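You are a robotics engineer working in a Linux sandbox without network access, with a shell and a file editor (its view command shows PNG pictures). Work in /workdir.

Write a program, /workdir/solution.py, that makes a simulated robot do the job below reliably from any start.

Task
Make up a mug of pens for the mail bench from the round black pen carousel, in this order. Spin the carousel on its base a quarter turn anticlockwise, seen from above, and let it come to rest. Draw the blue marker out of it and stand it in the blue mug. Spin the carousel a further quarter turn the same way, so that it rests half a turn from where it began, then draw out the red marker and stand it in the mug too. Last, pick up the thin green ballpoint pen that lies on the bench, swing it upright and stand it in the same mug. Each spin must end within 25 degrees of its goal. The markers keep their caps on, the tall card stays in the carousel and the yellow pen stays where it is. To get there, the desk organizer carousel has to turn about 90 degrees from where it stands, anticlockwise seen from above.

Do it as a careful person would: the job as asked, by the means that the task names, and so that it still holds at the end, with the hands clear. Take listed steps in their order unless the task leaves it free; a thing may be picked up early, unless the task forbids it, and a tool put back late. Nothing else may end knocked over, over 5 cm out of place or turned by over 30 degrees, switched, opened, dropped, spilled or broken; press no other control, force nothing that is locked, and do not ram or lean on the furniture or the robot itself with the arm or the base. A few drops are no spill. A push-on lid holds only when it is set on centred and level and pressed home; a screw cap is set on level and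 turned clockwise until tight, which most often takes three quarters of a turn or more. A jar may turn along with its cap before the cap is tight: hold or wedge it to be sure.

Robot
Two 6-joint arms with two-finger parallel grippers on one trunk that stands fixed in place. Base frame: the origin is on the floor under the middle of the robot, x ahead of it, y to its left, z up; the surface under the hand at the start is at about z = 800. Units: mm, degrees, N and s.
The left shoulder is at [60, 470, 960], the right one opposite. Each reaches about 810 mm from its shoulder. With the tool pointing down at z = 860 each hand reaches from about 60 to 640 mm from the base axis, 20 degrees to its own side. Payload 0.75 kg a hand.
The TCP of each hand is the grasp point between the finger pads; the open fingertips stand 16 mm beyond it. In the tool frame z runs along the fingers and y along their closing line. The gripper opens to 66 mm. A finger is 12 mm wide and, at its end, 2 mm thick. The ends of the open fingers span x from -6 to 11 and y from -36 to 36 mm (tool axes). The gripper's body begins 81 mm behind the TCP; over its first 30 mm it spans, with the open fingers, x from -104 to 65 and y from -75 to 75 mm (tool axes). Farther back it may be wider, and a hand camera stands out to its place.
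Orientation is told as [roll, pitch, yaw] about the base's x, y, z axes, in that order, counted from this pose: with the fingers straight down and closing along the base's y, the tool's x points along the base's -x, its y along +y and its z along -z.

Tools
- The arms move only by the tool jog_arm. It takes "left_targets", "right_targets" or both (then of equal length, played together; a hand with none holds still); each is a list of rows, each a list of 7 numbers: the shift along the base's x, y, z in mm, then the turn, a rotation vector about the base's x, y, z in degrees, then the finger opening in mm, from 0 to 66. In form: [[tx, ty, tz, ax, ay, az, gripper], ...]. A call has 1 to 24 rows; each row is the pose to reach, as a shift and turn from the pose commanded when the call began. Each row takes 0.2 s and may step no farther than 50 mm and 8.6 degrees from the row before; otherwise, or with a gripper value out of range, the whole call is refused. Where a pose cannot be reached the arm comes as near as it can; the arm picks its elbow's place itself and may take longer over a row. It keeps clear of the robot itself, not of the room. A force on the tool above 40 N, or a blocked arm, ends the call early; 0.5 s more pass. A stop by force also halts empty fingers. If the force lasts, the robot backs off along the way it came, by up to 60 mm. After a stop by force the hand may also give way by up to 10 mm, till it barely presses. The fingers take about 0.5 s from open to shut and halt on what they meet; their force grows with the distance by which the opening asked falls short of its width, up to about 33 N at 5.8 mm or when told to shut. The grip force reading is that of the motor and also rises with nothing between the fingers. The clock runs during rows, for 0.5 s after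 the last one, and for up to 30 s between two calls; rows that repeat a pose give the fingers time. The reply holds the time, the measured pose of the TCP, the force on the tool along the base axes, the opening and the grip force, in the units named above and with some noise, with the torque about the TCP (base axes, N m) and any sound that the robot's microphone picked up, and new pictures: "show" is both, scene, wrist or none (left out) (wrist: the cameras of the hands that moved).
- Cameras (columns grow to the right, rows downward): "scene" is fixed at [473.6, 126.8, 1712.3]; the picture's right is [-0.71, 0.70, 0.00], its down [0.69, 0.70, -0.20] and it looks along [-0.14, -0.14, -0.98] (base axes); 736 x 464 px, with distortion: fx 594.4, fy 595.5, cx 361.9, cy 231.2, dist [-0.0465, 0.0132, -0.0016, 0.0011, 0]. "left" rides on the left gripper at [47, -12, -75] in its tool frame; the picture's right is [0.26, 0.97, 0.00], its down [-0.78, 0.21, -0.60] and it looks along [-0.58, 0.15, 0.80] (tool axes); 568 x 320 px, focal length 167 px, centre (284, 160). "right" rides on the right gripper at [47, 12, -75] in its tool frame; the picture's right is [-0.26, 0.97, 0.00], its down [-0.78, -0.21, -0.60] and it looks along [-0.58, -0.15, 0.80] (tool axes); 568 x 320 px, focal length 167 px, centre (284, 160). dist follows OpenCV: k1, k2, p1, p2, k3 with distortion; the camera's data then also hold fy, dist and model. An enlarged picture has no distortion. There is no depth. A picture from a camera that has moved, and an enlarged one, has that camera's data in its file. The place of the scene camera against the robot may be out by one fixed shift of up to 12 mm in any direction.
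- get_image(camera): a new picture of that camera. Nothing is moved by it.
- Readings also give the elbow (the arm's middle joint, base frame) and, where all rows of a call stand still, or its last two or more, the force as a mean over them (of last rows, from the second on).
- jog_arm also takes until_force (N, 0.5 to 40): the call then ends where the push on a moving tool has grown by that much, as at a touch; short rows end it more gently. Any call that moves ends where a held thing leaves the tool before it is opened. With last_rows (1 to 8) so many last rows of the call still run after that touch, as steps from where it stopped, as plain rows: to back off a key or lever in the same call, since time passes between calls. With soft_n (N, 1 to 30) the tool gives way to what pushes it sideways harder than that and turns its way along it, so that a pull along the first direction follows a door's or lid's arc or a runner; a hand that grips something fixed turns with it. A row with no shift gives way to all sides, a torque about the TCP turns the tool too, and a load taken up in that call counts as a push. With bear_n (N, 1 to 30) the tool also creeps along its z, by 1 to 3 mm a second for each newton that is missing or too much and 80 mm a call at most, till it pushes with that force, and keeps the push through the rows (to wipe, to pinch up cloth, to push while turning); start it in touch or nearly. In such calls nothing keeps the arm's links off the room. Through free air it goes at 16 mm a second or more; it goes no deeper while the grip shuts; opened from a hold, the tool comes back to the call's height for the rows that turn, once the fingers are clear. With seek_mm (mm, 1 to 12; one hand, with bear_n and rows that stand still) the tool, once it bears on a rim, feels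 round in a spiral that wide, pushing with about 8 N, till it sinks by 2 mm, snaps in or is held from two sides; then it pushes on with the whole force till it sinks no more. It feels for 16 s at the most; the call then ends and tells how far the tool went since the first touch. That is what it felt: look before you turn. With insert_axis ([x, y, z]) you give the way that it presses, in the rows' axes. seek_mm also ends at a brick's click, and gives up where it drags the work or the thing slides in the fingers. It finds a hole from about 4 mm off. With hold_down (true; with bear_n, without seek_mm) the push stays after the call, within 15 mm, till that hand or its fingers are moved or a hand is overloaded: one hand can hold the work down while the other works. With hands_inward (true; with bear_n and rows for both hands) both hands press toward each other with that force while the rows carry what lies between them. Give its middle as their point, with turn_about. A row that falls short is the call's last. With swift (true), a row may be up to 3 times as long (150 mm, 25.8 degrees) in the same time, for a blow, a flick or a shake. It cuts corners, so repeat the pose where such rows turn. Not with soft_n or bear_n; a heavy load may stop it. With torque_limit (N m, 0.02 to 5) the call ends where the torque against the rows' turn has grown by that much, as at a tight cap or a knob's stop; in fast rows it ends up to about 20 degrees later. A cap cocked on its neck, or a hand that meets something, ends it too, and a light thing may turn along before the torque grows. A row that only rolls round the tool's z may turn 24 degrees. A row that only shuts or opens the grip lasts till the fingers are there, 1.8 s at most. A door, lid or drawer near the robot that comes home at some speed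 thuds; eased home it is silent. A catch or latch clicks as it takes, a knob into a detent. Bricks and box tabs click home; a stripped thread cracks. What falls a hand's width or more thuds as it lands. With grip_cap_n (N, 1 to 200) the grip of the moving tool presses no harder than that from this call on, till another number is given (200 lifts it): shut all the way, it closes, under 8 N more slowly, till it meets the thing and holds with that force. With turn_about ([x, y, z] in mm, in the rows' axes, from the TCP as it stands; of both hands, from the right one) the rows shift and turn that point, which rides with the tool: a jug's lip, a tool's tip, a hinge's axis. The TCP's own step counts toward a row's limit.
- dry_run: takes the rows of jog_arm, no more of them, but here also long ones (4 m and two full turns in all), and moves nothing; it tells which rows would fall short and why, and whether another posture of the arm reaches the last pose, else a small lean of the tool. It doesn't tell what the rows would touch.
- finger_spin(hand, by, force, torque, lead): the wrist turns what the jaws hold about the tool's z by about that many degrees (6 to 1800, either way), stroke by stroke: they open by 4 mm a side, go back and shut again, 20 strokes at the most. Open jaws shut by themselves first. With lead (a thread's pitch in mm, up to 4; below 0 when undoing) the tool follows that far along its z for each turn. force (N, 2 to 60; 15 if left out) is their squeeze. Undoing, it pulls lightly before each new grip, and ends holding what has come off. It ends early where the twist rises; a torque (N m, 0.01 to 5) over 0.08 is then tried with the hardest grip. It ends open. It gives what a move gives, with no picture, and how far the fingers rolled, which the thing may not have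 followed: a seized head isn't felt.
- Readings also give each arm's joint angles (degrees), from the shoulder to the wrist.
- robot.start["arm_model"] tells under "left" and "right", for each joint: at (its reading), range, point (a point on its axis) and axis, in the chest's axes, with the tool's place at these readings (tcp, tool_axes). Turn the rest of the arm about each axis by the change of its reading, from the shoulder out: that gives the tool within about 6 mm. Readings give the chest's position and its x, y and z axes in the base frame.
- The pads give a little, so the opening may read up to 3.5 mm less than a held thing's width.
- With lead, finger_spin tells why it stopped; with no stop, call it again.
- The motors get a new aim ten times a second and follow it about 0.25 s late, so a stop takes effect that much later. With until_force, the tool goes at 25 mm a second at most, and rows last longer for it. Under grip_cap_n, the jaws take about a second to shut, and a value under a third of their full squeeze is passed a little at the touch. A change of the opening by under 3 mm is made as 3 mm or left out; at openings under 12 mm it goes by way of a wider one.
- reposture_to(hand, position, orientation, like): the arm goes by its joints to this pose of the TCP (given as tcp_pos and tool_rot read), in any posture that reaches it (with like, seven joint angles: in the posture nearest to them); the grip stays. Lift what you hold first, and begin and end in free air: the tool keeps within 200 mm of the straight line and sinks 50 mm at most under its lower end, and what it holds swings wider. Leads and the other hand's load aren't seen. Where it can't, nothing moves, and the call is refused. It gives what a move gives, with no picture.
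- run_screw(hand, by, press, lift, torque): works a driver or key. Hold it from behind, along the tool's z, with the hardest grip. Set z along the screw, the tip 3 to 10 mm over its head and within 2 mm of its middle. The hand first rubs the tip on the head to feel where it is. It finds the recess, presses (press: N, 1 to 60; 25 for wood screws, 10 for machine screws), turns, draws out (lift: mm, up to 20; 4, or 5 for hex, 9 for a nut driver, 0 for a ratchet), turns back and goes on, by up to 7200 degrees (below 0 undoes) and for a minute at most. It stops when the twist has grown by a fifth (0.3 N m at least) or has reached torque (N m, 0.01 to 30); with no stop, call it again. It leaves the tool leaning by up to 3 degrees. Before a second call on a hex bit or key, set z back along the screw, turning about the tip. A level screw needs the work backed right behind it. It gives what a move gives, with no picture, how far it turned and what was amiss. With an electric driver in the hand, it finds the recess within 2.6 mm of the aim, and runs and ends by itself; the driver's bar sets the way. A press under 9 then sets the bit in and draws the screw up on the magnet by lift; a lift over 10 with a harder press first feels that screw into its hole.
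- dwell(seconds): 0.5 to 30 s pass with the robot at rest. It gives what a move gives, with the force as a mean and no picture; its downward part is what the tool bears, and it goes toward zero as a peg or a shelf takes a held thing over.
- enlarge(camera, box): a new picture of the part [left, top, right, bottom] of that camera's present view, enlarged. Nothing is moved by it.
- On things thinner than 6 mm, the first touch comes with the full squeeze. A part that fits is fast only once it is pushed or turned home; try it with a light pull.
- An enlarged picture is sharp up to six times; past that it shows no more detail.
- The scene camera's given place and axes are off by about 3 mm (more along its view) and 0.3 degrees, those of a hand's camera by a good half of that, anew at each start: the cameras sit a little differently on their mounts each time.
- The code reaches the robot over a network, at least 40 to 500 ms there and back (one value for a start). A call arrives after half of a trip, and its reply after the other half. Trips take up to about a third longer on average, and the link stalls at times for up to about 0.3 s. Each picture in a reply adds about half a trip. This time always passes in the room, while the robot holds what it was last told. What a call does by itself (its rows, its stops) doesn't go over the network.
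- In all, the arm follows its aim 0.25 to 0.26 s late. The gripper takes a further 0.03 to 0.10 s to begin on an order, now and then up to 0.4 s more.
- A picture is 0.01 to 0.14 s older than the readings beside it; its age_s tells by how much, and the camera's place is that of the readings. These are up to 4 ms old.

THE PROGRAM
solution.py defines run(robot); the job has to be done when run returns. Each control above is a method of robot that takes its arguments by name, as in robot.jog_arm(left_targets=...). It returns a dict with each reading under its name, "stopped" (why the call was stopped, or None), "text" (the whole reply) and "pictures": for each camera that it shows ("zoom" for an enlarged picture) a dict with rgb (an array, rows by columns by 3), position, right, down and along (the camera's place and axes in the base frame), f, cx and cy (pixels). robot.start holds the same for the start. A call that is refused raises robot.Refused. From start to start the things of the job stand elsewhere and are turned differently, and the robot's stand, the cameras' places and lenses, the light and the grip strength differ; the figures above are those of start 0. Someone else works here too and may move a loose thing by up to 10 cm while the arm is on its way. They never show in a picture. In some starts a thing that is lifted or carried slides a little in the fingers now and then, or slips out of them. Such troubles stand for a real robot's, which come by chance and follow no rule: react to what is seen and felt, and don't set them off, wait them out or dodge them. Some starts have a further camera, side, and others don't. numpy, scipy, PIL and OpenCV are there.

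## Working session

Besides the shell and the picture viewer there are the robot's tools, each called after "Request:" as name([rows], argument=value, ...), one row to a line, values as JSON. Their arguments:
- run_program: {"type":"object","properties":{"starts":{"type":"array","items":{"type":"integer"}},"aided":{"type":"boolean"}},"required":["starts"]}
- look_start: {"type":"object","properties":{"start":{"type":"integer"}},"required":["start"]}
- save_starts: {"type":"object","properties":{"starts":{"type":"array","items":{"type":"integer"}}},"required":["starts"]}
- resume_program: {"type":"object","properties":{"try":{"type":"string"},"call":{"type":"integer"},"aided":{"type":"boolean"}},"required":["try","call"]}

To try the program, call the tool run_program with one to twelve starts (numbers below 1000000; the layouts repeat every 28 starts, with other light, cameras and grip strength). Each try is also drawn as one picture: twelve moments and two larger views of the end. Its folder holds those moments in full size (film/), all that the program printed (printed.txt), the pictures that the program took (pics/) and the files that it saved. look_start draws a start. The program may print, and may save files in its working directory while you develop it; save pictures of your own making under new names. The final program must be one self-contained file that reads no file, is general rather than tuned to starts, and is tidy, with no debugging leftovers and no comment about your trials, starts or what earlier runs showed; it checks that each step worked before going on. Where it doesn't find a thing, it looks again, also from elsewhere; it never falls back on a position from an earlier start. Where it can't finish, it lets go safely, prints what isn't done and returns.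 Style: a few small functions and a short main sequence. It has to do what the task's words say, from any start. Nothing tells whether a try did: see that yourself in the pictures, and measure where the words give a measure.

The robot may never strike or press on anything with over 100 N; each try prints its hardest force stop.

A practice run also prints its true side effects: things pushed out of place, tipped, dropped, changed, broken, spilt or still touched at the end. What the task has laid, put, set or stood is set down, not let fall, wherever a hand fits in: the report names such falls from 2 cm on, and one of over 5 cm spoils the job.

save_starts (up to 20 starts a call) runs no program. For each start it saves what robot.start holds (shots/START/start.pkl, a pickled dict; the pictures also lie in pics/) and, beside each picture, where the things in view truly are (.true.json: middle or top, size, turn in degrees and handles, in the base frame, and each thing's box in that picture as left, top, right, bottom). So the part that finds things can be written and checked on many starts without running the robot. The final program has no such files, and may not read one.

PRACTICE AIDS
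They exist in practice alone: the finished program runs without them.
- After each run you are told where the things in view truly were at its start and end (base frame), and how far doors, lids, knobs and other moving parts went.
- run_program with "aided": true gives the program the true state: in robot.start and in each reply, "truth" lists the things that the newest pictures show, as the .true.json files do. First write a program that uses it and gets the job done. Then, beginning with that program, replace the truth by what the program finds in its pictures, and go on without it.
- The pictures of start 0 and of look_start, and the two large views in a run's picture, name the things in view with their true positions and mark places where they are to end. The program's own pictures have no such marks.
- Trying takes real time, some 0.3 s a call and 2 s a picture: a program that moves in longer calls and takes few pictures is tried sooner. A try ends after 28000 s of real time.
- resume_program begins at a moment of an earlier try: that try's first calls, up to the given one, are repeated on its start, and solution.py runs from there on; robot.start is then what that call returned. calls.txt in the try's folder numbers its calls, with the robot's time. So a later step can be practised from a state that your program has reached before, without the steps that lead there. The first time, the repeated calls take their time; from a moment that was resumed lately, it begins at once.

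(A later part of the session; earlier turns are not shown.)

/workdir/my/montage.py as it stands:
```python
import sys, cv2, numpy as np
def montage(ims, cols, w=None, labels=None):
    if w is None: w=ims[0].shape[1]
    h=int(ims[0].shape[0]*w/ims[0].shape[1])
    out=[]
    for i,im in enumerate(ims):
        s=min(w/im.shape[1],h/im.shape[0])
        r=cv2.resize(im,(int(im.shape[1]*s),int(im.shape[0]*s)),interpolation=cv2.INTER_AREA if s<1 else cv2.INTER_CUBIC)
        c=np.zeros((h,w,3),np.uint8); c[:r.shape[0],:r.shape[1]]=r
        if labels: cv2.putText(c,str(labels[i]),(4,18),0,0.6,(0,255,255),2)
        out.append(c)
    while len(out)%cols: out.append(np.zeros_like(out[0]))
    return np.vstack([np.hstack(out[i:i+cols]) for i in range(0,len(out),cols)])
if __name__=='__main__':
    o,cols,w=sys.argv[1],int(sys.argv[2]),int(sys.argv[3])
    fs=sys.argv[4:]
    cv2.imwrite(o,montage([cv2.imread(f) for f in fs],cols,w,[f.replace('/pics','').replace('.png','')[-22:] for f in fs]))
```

View /workdir/my/a.png

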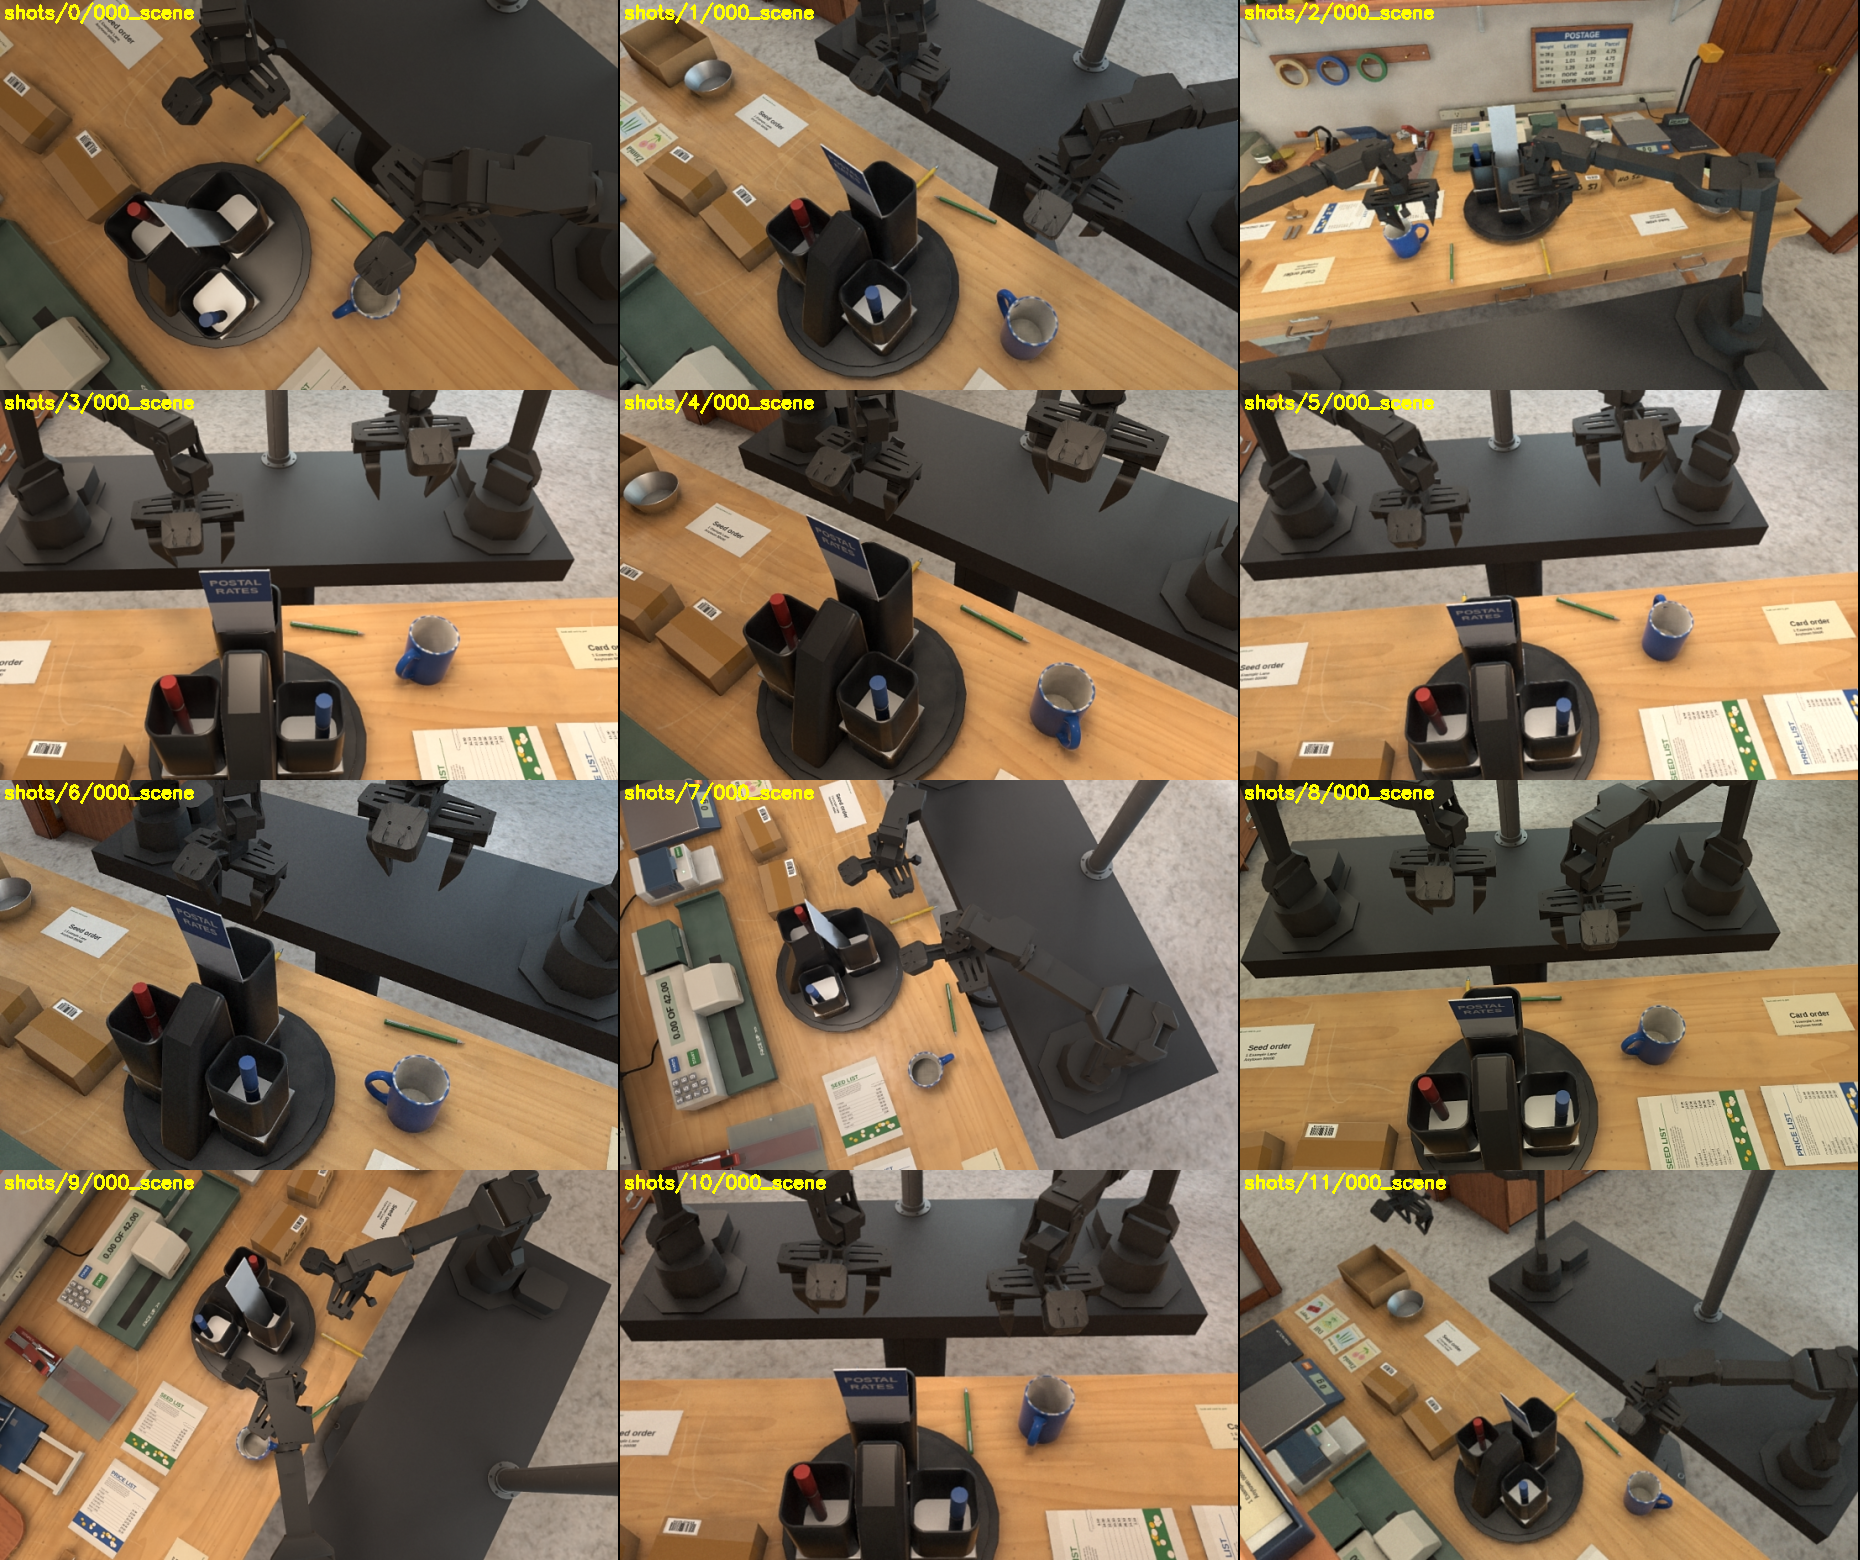

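View /workdir/my/b.png

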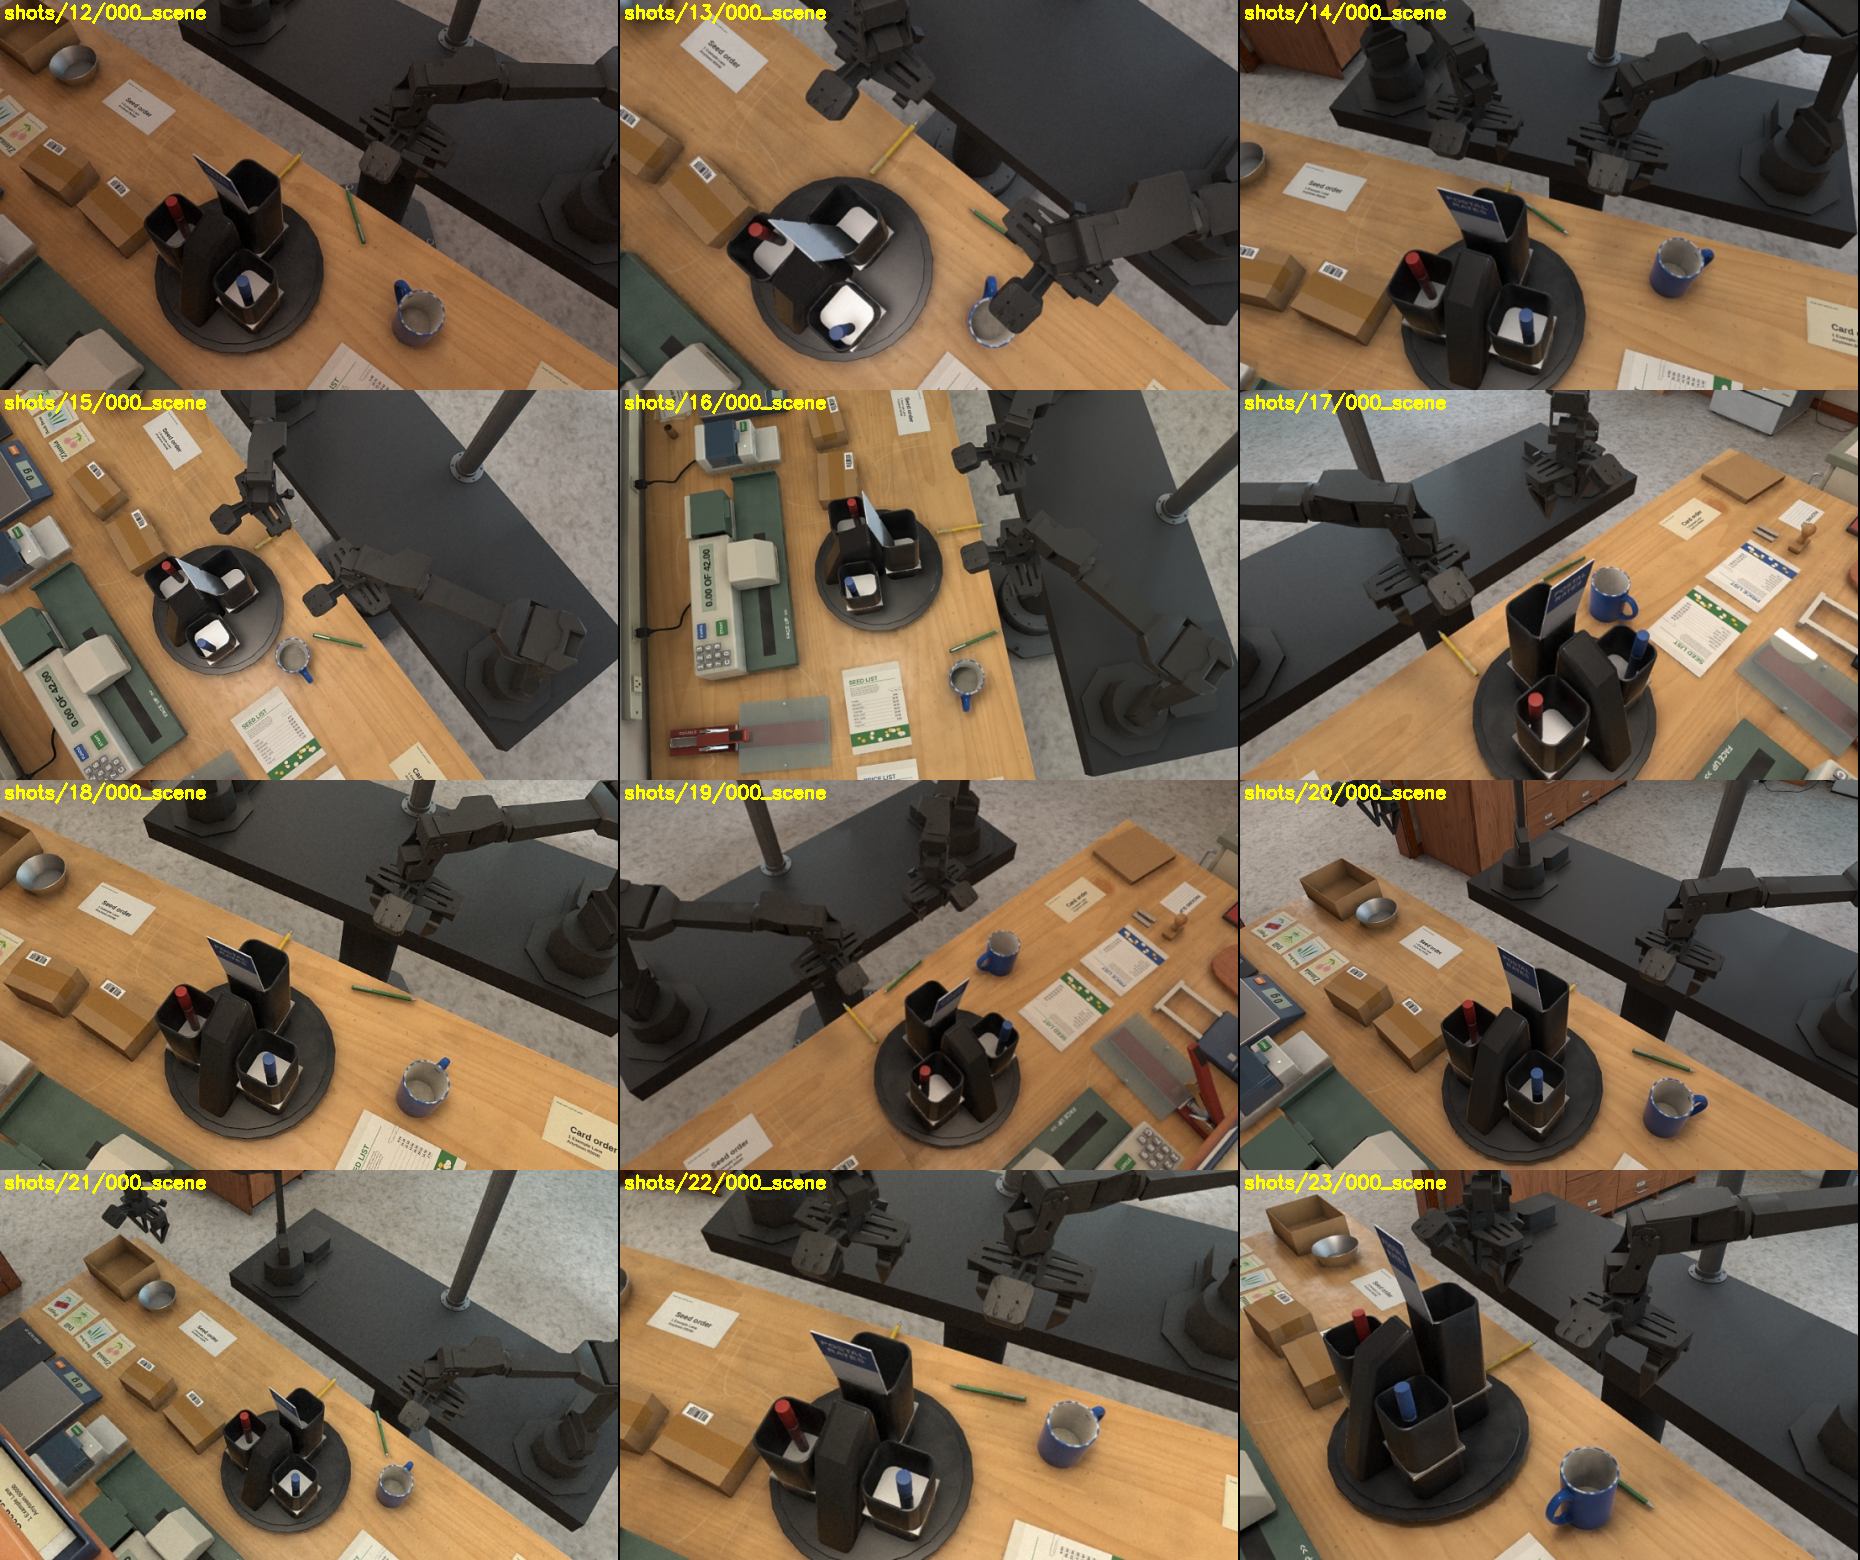

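View /workdir/my/d.png

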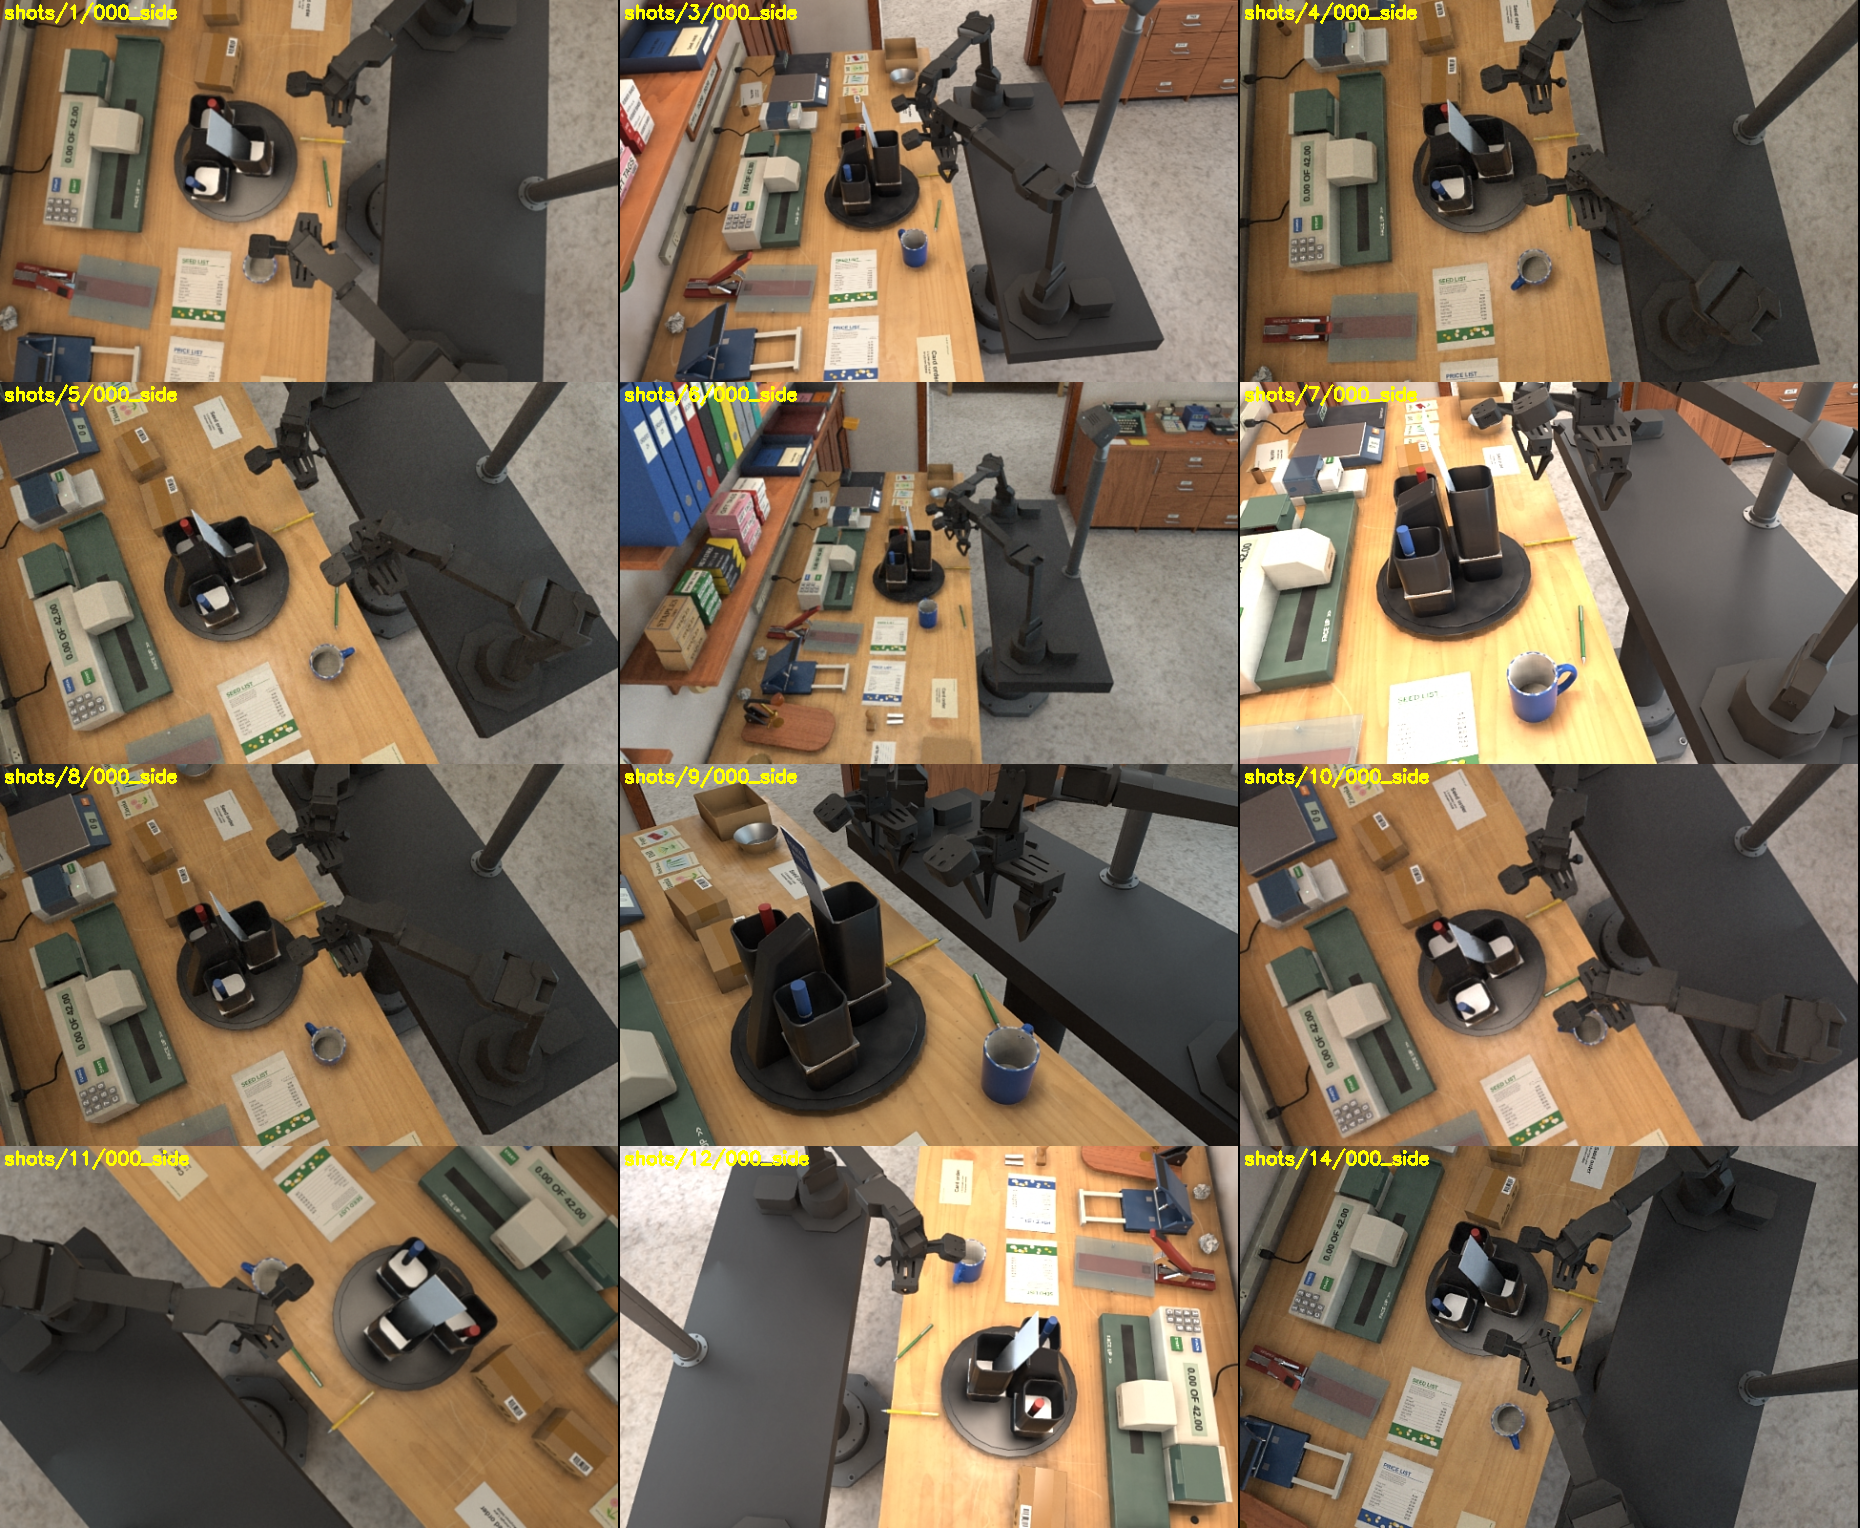

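```bash
cd /workdir; cat > my/tab.py <<'E'
import json,glob,pickle,numpy as np
for s in range(40):
    th={}
    for f in glob.glob(f'shots/{s}/pics/*.true.json'):
        for t in json.load(open(f))['things']:
            k=(t['name'],tuple(t.get('centre',t.get('top'))))
            th[k]=t
    d=pickle.load(open(f'shots/{s}/start.pkl','rb'))
    car=[t for k,t in th.items() if k[0]=='desk organizer'][0]
    caps=[t['centre'] for k,t in th.items() if k[0]=='marker cap']
    pens=[(t['centre'][:2],t['yaw']) for k,t in th.items() if k[0]=='ballpoint pen']
    mug=[(t['top'],t['yaw']) for k,t in th.items() if k[0]=='mug' and 'top' in t]
    I=lambda v:[int(x) for x in v]
    print(s,I(car['centre']),car['yaw'],'caps',sorted(I(c[:2]) for c in caps),'pens',[(I(p),int(y)) for p,y in sorted(pens,key=lambda p:p[0][1])],'mug',[(I(m[:2]),int(y)) for m,y in mug],'L',I(d['left_tcp_pos']),'R',I(d['right_tcp_pos']),'cam',I(d['pictures']['scene']['position']))
E
python3 my/tab.py
```

```text
0 [530, -30, 810] 90.0 caps [[560, -120], [590, 60]] pens [([297, -105], -180), ([315, 113], 91)] mug [([393, 208], -16)] L [314, 164, 1097] R [325, -138, 1008] cam [473, 126, 1712]
1 [580, -30, 810] 90.0 caps [[610, -120], [640, 60]] pens [([347, -105], -180), ([334, 5], -78)] mug [([484, 239], -108)] L [370, 194, 1009] R [324, -142, 1008] cam [776, 255, 1594]
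2 [580, -30, 810] 90.0 caps [[610, -120], [640, 60]] pens [([347, -105], -180), ([379, 166], -177)] mug [([458, 300], -74)] L [365, 205, 1009] R [338, -104, 1008] cam [-116, -16, 1504]
3 [530, -30, 810] 90.0 caps [[560, -120], [590, 60]] pens [([297, -105], -180), ([315, 90], 78)] mug [([402, 252], -55)] L [303, 183, 1106] R [333, -119, 1009] cam [863, 27, 1511]
4 [530, 20, 810] 90.0 caps [[560, -70], [590, 110]] pens [([297, -55], -180), ([296, 138], 87)] mug [([401, 294], 36)] L [286, 208, 1128] R [346, -73, 1030] cam [800, 298, 1542]
5 [580, -30, 810] 90.0 caps [[610, -120], [640, 60]] pens [([347, -105], -180), ([349, 152], 62)] mug [([444, 282], -180)] L [300, 188, 1111] R [328, -132, 1009] cam [862, 16, 1565]
6 [530, 20, 810] 90.0 caps [[560, -70], [590, 110]] pens [([297, -55], -180), ([292, 258], 98)] mug [([438, 286], -78)] L [302, 186, 1121] R [347, -64, 1007] cam [826, 303, 1516]
7 [530, 20, 810] 90.0 caps [[560, -70], [590, 110]] pens [([297, -55], -180), ([301, 222], 78)] mug [([418, 343], -173)] L [287, 208, 1131] R [344, -79, 1008] cam [455, 438, 2051]
8 [530, -30, 810] 90.0 caps [[560, -120], [590, 60]] pens [([297, -105], -180), ([296, 22], -92)] mug [([423, 259], -73)] L [331, 125, 1029] R [274, -93, 1067] cam [788, 22, 1580]
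9 [530, -30, 810] 90.0 caps [[560, -120], [590, 60]] pens [([297, -105], -180), ([272, 83], 68)] mug [([363, 228], -160)] L [323, 145, 1062] R [322, -148, 1009] cam [209, 237, 2077]
10 [580, -30, 810] 90.0 caps [[610, -120], [640, 60]] pens [([347, -105], -180), ([400, 100], -180)] mug [([414, 225], -27)] L [373, 188, 1009] R [340, -98, 1029] cam [868, 23, 1545]
11 [580, -30, 810] 90.0 caps [[610, -120], [640, 60]] pens [([347, -105], -180), ([342, 49], 85)] mug [([410, 223], 112)] L [324, 142, 1009] R [336, -709, 1068] cam [890, 375, 2011]
12 [580, -30, 810] 90.0 caps [[610, -120], [640, 60]] pens [([347, -105], -180), ([339, 75], -129)] mug [([467, 296], -118)] L [328, 131, 1037] R [341, -703, 1074] cam [786, 290, 1738]
13 [530, 20, 810] 90.0 caps [[560, -70], [590, 110]] pens [([297, -55], -180), ([293, 195], -86)] mug [([435, 279], -142)] L [331, 256, 1031] R [282, -65, 1051] cam [485, 172, 1717]
14 [530, -30, 810] 90.0 caps [[560, -120], [590, 60]] pens [([297, -105], -180), ([304, -8], 68)] mug [([368, 263], 125)] L [331, 123, 1009] R [334, -115, 1007] cam [781, 145, 1587]
15 [530, -80, 810] 90.0 caps [[560, -170], [590, 10]] pens [([297, -155], -180), ([331, 165], 131)] mug [([450, 130], 90)] L [271, 103, 1058] R [324, -141, 1008] cam [481, 222, 2047]
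16 [580, 20, 810] 90.0 caps [[610, -70], [640, 110]] pens [([347, -55], -180), ([373, 245], -167)] mug [([421, 337], 79)] L [308, 175, 1087] R [284, -60, 1054] cam [543, 443, 2036]
17 [530, -30, 810] 90.0 caps [[560, -120], [590, 60]] pens [([297, -105], -180), ([276, 209], -96)] mug [([424, 200], 0)] L [314, 164, 1039] R [326, -136, 1008] cam [738, -264, 1520]
18 [580, -30, 810] 90.0 caps [[610, -120], [640, 60]] pens [([347, -105], -180), ([330, 144], 105)] mug [([505, 286], 164)] L [324, 143, 1038] R [344, -699, 1062] cam [859, 234, 1720]
19 [580, -30, 810] 90.0 caps [[610, -120], [640, 60]] pens [([347, -105], -180), ([311, 54], -82)] mug [([441, 273], -98)] L [320, 149, 1009] R [332, -122, 1008] cam [874, -344, 1884]
20 [580, -30, 810] 90.0 caps [[610, -120], [640, 60]] pens [([347, -105], -180), ([350, 174], 105)] mug [] L [330, 128, 1009] R [342, -700, 1057] cam [898, 279, 1610]Traceback (most recent call last):
  File "/workdir/my/tab.py", line 9, in <module>
    car=[t for k,t in th.items() if k[0]=='desk organizer'][0]
        ~~~~~~~~~~~~~~~~~~~~~~~~~~~~~~~~~~~~~~~~~~~~~~~~~~~^^^
IndexError: list index out of range
```

```bash
cd /workdir; sed -i "s/car=\[t for k,t in th.items() if k\[0\]=='desk organizer'\]\[0\]/car=([t for k,t in th.items() if k[0]=='desk organizer']+[{'centre':[t['pivot'] for k,t in th.items() if 'pivot' in t][0],'yaw':None}])[0]/" my/tab.py; python3 my/tab.py | tail -20; python3 - <<'E'
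import json
for s in (20,21):
    print([ (t['name'],t.get('centre',t.get('top'))) for t in json.load(open(f'/workdir/shots/{s}/pics/000_scene.true.json'))['things']])
E
```

```text
20 [580, -30, 810] 90.0 caps [[610, -120], [640, 60]] pens [([347, -105], -180), ([350, 174], 105)] mug [] L [330, 128, 1009] R [342, -700, 1057] cam [898, 279, 1610]
21 [530, -30, 820] None caps [[560, -120], [590, 60]] pens [([297, -105], -180), ([291, 96], 49)] mug [([405, 208], -179)] L [307, 175, 1077] R [337, -705, 1041] cam [856, 315, 2019]
22 [530, -30, 810] 90.0 caps [[560, -120], [590, 60]] pens [([297, -105], -180), ([320, 101], -81)] mug [([377, 247], 143)] L [330, 127, 1057] R [335, -111, 1050] cam [765, 156, 1589]
23 [530, -30, 810] 90.0 caps [[560, -120], [590, 60]] pens [([297, -105], -180), ([363, 236], 93)] mug [([431, 235], -1)] L [359, 214, 1009] R [341, -91, 1009] cam [751, 499, 1455]
24 [530, -30, 810] 90.0 caps [[560, -120], [590, 60]] pens [([297, -105], -180), ([343, 139], 92)] mug [([414, 240], 75)] L [300, 189, 1126] R [342, -86, 1038] cam [422, 400, 2014]
25 [580, 20, 810] 90.0 caps [[610, -70], [640, 110]] pens [([347, -55], -180), ([338, 137], -60)] mug [([454, 294], 72)] L [315, 161, 1031] R [281, -71, 1080] cam [843, 18, 1564]
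26 [530, 20, 810] 90.0 caps [[560, -70], [590, 110]] pens [([297, -55], -180), ([334, 192], -97)] mug [([416, 359], -57)] L [348, 232, 1071] R [340, -96, 1008] cam [271, 270, 2078]
27 [530, 20, 810] 90.0 caps [[560, -70], [590, 110]] pens [([297, -55], -180), ([287, 181], 75)] mug [] L [294, 197, 1096] R [282, -69, 1069] cam [786, 315, 1575]
28 [530, -30, 810] 90.0 caps [[560, -120], [590, 60]] pens [([297, -105], -180), ([315, 113], 91)] mug [([393, 208], -16)] L [313, 166, 1112] R [273, -98, 1073] cam [439, 353, 2032]
29 [580, -30, 810] 90.0 caps [[610, -120], [640, 60]] pens [([347, -105], -180), ([334, 5], -78)] mug [([484, 239], -108)] L [311, 168, 1050] R [275, -92, 1072] cam [391, 147, 1738]
30 [580, -30, 810] 90.0 caps [[610, -120], [640, 60]] pens [([347, -105], -180), ([379, 166], -177)] mug [([458, 300], -74)] L [325, 141, 1009] R [269, -108, 1081] cam [318, 209, 2085]
31 [530, -30, 810] 90.0 caps [[560, -120], [590, 60]] pens [([297, -105], -180), ([315, 90], 78)] mug [([402, 252], -55)] L [301, 185, 1131] R [266, -115, 1087] cam [420, 199, 2073]
32 [530, 20, 810] 90.0 caps [[560, -70], [590, 110]] pens [([297, -55], -180), ([296, 138], 87)] mug [] L [306, 179, 1110] R [343, -84, 1007] cam [730, 277, 1599]
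33 [580, -30, 810] 90.0 caps [[610, -120], [640, 60]] pens [([347, -105], -180), ([349, 152], 62)] mug [([444, 282], -180)] L [327, 133, 1009] R [269, -106, 1066] cam [-124, 14, 1491]
34 [530, 20, 810] 90.0 caps [[560, -70], [590, 110]] pens [([297, -55], -180), ([292, 258], 98)] mug [([438, 286], -78)] L [390, 312, 1031] R [335, -111, 1034] cam [733, 280, 1592]
35 [530, 20, 810] 90.0 caps [[560, -70], [590, 110]] pens [([297, -55], -180), ([301, 222], 78)] mug [([418, 343], -173)] L [334, 252, 1064] R [346, -69, 1007] cam [-123, -13, 1492]
36 [530, -30, 810] 90.0 caps [[560, -120], [590, 60]] pens [([297, -105], -180), ([296, 22], -92)] mug [([423, 259], -73)] L [305, 180, 1086] R [325, -139, 1009] cam [340, 146, 1734]
37 [530, -30, 810] 90.0 caps [[560, -120], [590, 60]] pens [([297, -105], -180), ([272, 83], 68)] mug [([363, 228], -160)] L [302, 184, 1098] R [338, -103, 1008] cam [512, 215, 2069]
38 [580, -30, 810] 90.0 caps [[610, -120], [640, 60]] pens [([347, -105], -180), ([400, 100], -180)] mug [([414, 225], -27)] L [325, 141, 1009] R [330, -128, 1033] cam [541, 170, 1693]
39 [580, -30, 810] 90.0 caps [[610, -120], [640, 60]] pens [([347, -105], -180), ([342, 49], 85)] mug [([410, 223], 111)] L [264, 119, 1091] R [325, -138, 1008] cam [837, 250, 1549]
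[('desk organizer carousel', [608.0, -31.0, 900.0]), ('marker pen', [640.0, 60.0, 914.0]), ('marker pen', [610.0, -120.0, 914.0]), ('ballpoint pen', [350.0, 174.0, 805.0]), ('mug', [458.0, 247.0, 847.0]), ('weighing dish', [440.0, -700.0, 821.0]), ('rate chart', [549.0, -30.0, 999.0]), ('ballpoint pen', [347.0, -105.0, 805.0]), ('open mailing carton', [440.0, -880.0, 835.0]), ('marker cap', [640.0, 60.0, 1001.0]), ('envelope', [420.0, -500.0, 801.0]), ('desk organizer', [580.0, -30.0, 810.0]), ('marker cap', [610.0, -120.0, 1001.0]), ('mail bench middle drawer', [491.0, 0.0, 675.0]), ('seed packet', [650.0, -660.0, 801.0]), ('seed packet', [650.0, -750.0, 801.0])]
[('desk organizer carousel', [558.0, -31.0, 900.0]), ('marker pen', [590.0, 60.0, 914.0]), ('mug', [405.0, 208.0, 807.0]), ('marker pen', [560.0, -120.0, 914.0]), ('ballpoint pen', [291.0, 96.0, 805.0]), ('weighing dish', [390.0, -700.0, 821.0]), ('mug', [387.0, 208.0, 847.0]), ('open mailing carton', [390.0, -880.0, 835.0]), ('rate chart', [499.0, -30.0, 999.0]), ('marker cap', [590.0, 60.0, 1001.0]), ('envelope', [370.0, -500.0, 801.0]), ('seed packet', [600.0, -750.0, 801.0]), ('seed packet', [600.0, -660.0, 801.0]), ('seed packet', [600.0, -840.0, 801.0]), ('ballpoint pen', [297.0, -105.0, 805.0]), ('marker cap', [560.0, -120.0, 1001.0])]
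```

Request:
look_start(start=23)

```text
time_s: 0.0
left_tcp_pos: [359.8, 214.3, 1009.1]
left_tool_rot: [0.5, 0.5, 0.0]
left_force: [-0.4, 0.2, 0.2]
left_torque: [0.0, 0.0, 0.08]
left_finger_gap: 66.1
left_grasp_force: 0.0
left_joint angles: [40.5, 7.7, 0.0, 90.0, -0.1, 83.0, 40.5]
left_elbow: [135.9, 405.2, 1249.0]
right_tcp_pos: [341.9, -91.2, 1009.0]
right_tool_rot: [-0.6, 0.4, 0.1]
right_force: [0.9, 0.3, -0.4]
right_torque: [-0.01, -0.04, 0.01]
right_finger_gap: 66.1
right_grasp_force: 0.1
right_joint angles: [53.3, 23.6, 0.0, 66.8, 0.1, 90.3, 53.2]
right_elbow: [164.0, -330.0, 1211.0]
chest position: [-0.1, 0.1, 960.2]
chest axes: [[1.0, 0.0, 0.0], [0.0, 1.0, 0.0], [0.0, 0.0, 1.0]]
pictures: runs/003_start23/pics/000_scene.png, runs/003_start23/pics/000_right.png, runs/003_start23/pics/000_left.png, runs/003_start23/pics/000_side.png
```

```bash
cd /workdir; python3 - <<'E'
import cv2,numpy as np,sys
sys.path.insert(0,'my')
from montage import montage
ims=[]
for f,box in [('shots/23/pics/000_scene.png',(0,30,400,440)),('shots/9/pics/000_side.png',(80,30,400,380)),('shots/7/pics/000_side.png',(110,10,370,290)),('shots/13/pics/000_scene.png',(110,190,400,450))]:
    im=cv2.imread(f)[box[1]:box[3],box[0]:box[2]]
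    im=(255*(im/255.)**0.55).astype(np.uint8)
    ims.append(im)
cv2.imwrite('my/a.png',montage(ims,2,800))
E
```

```text
(no output)
```

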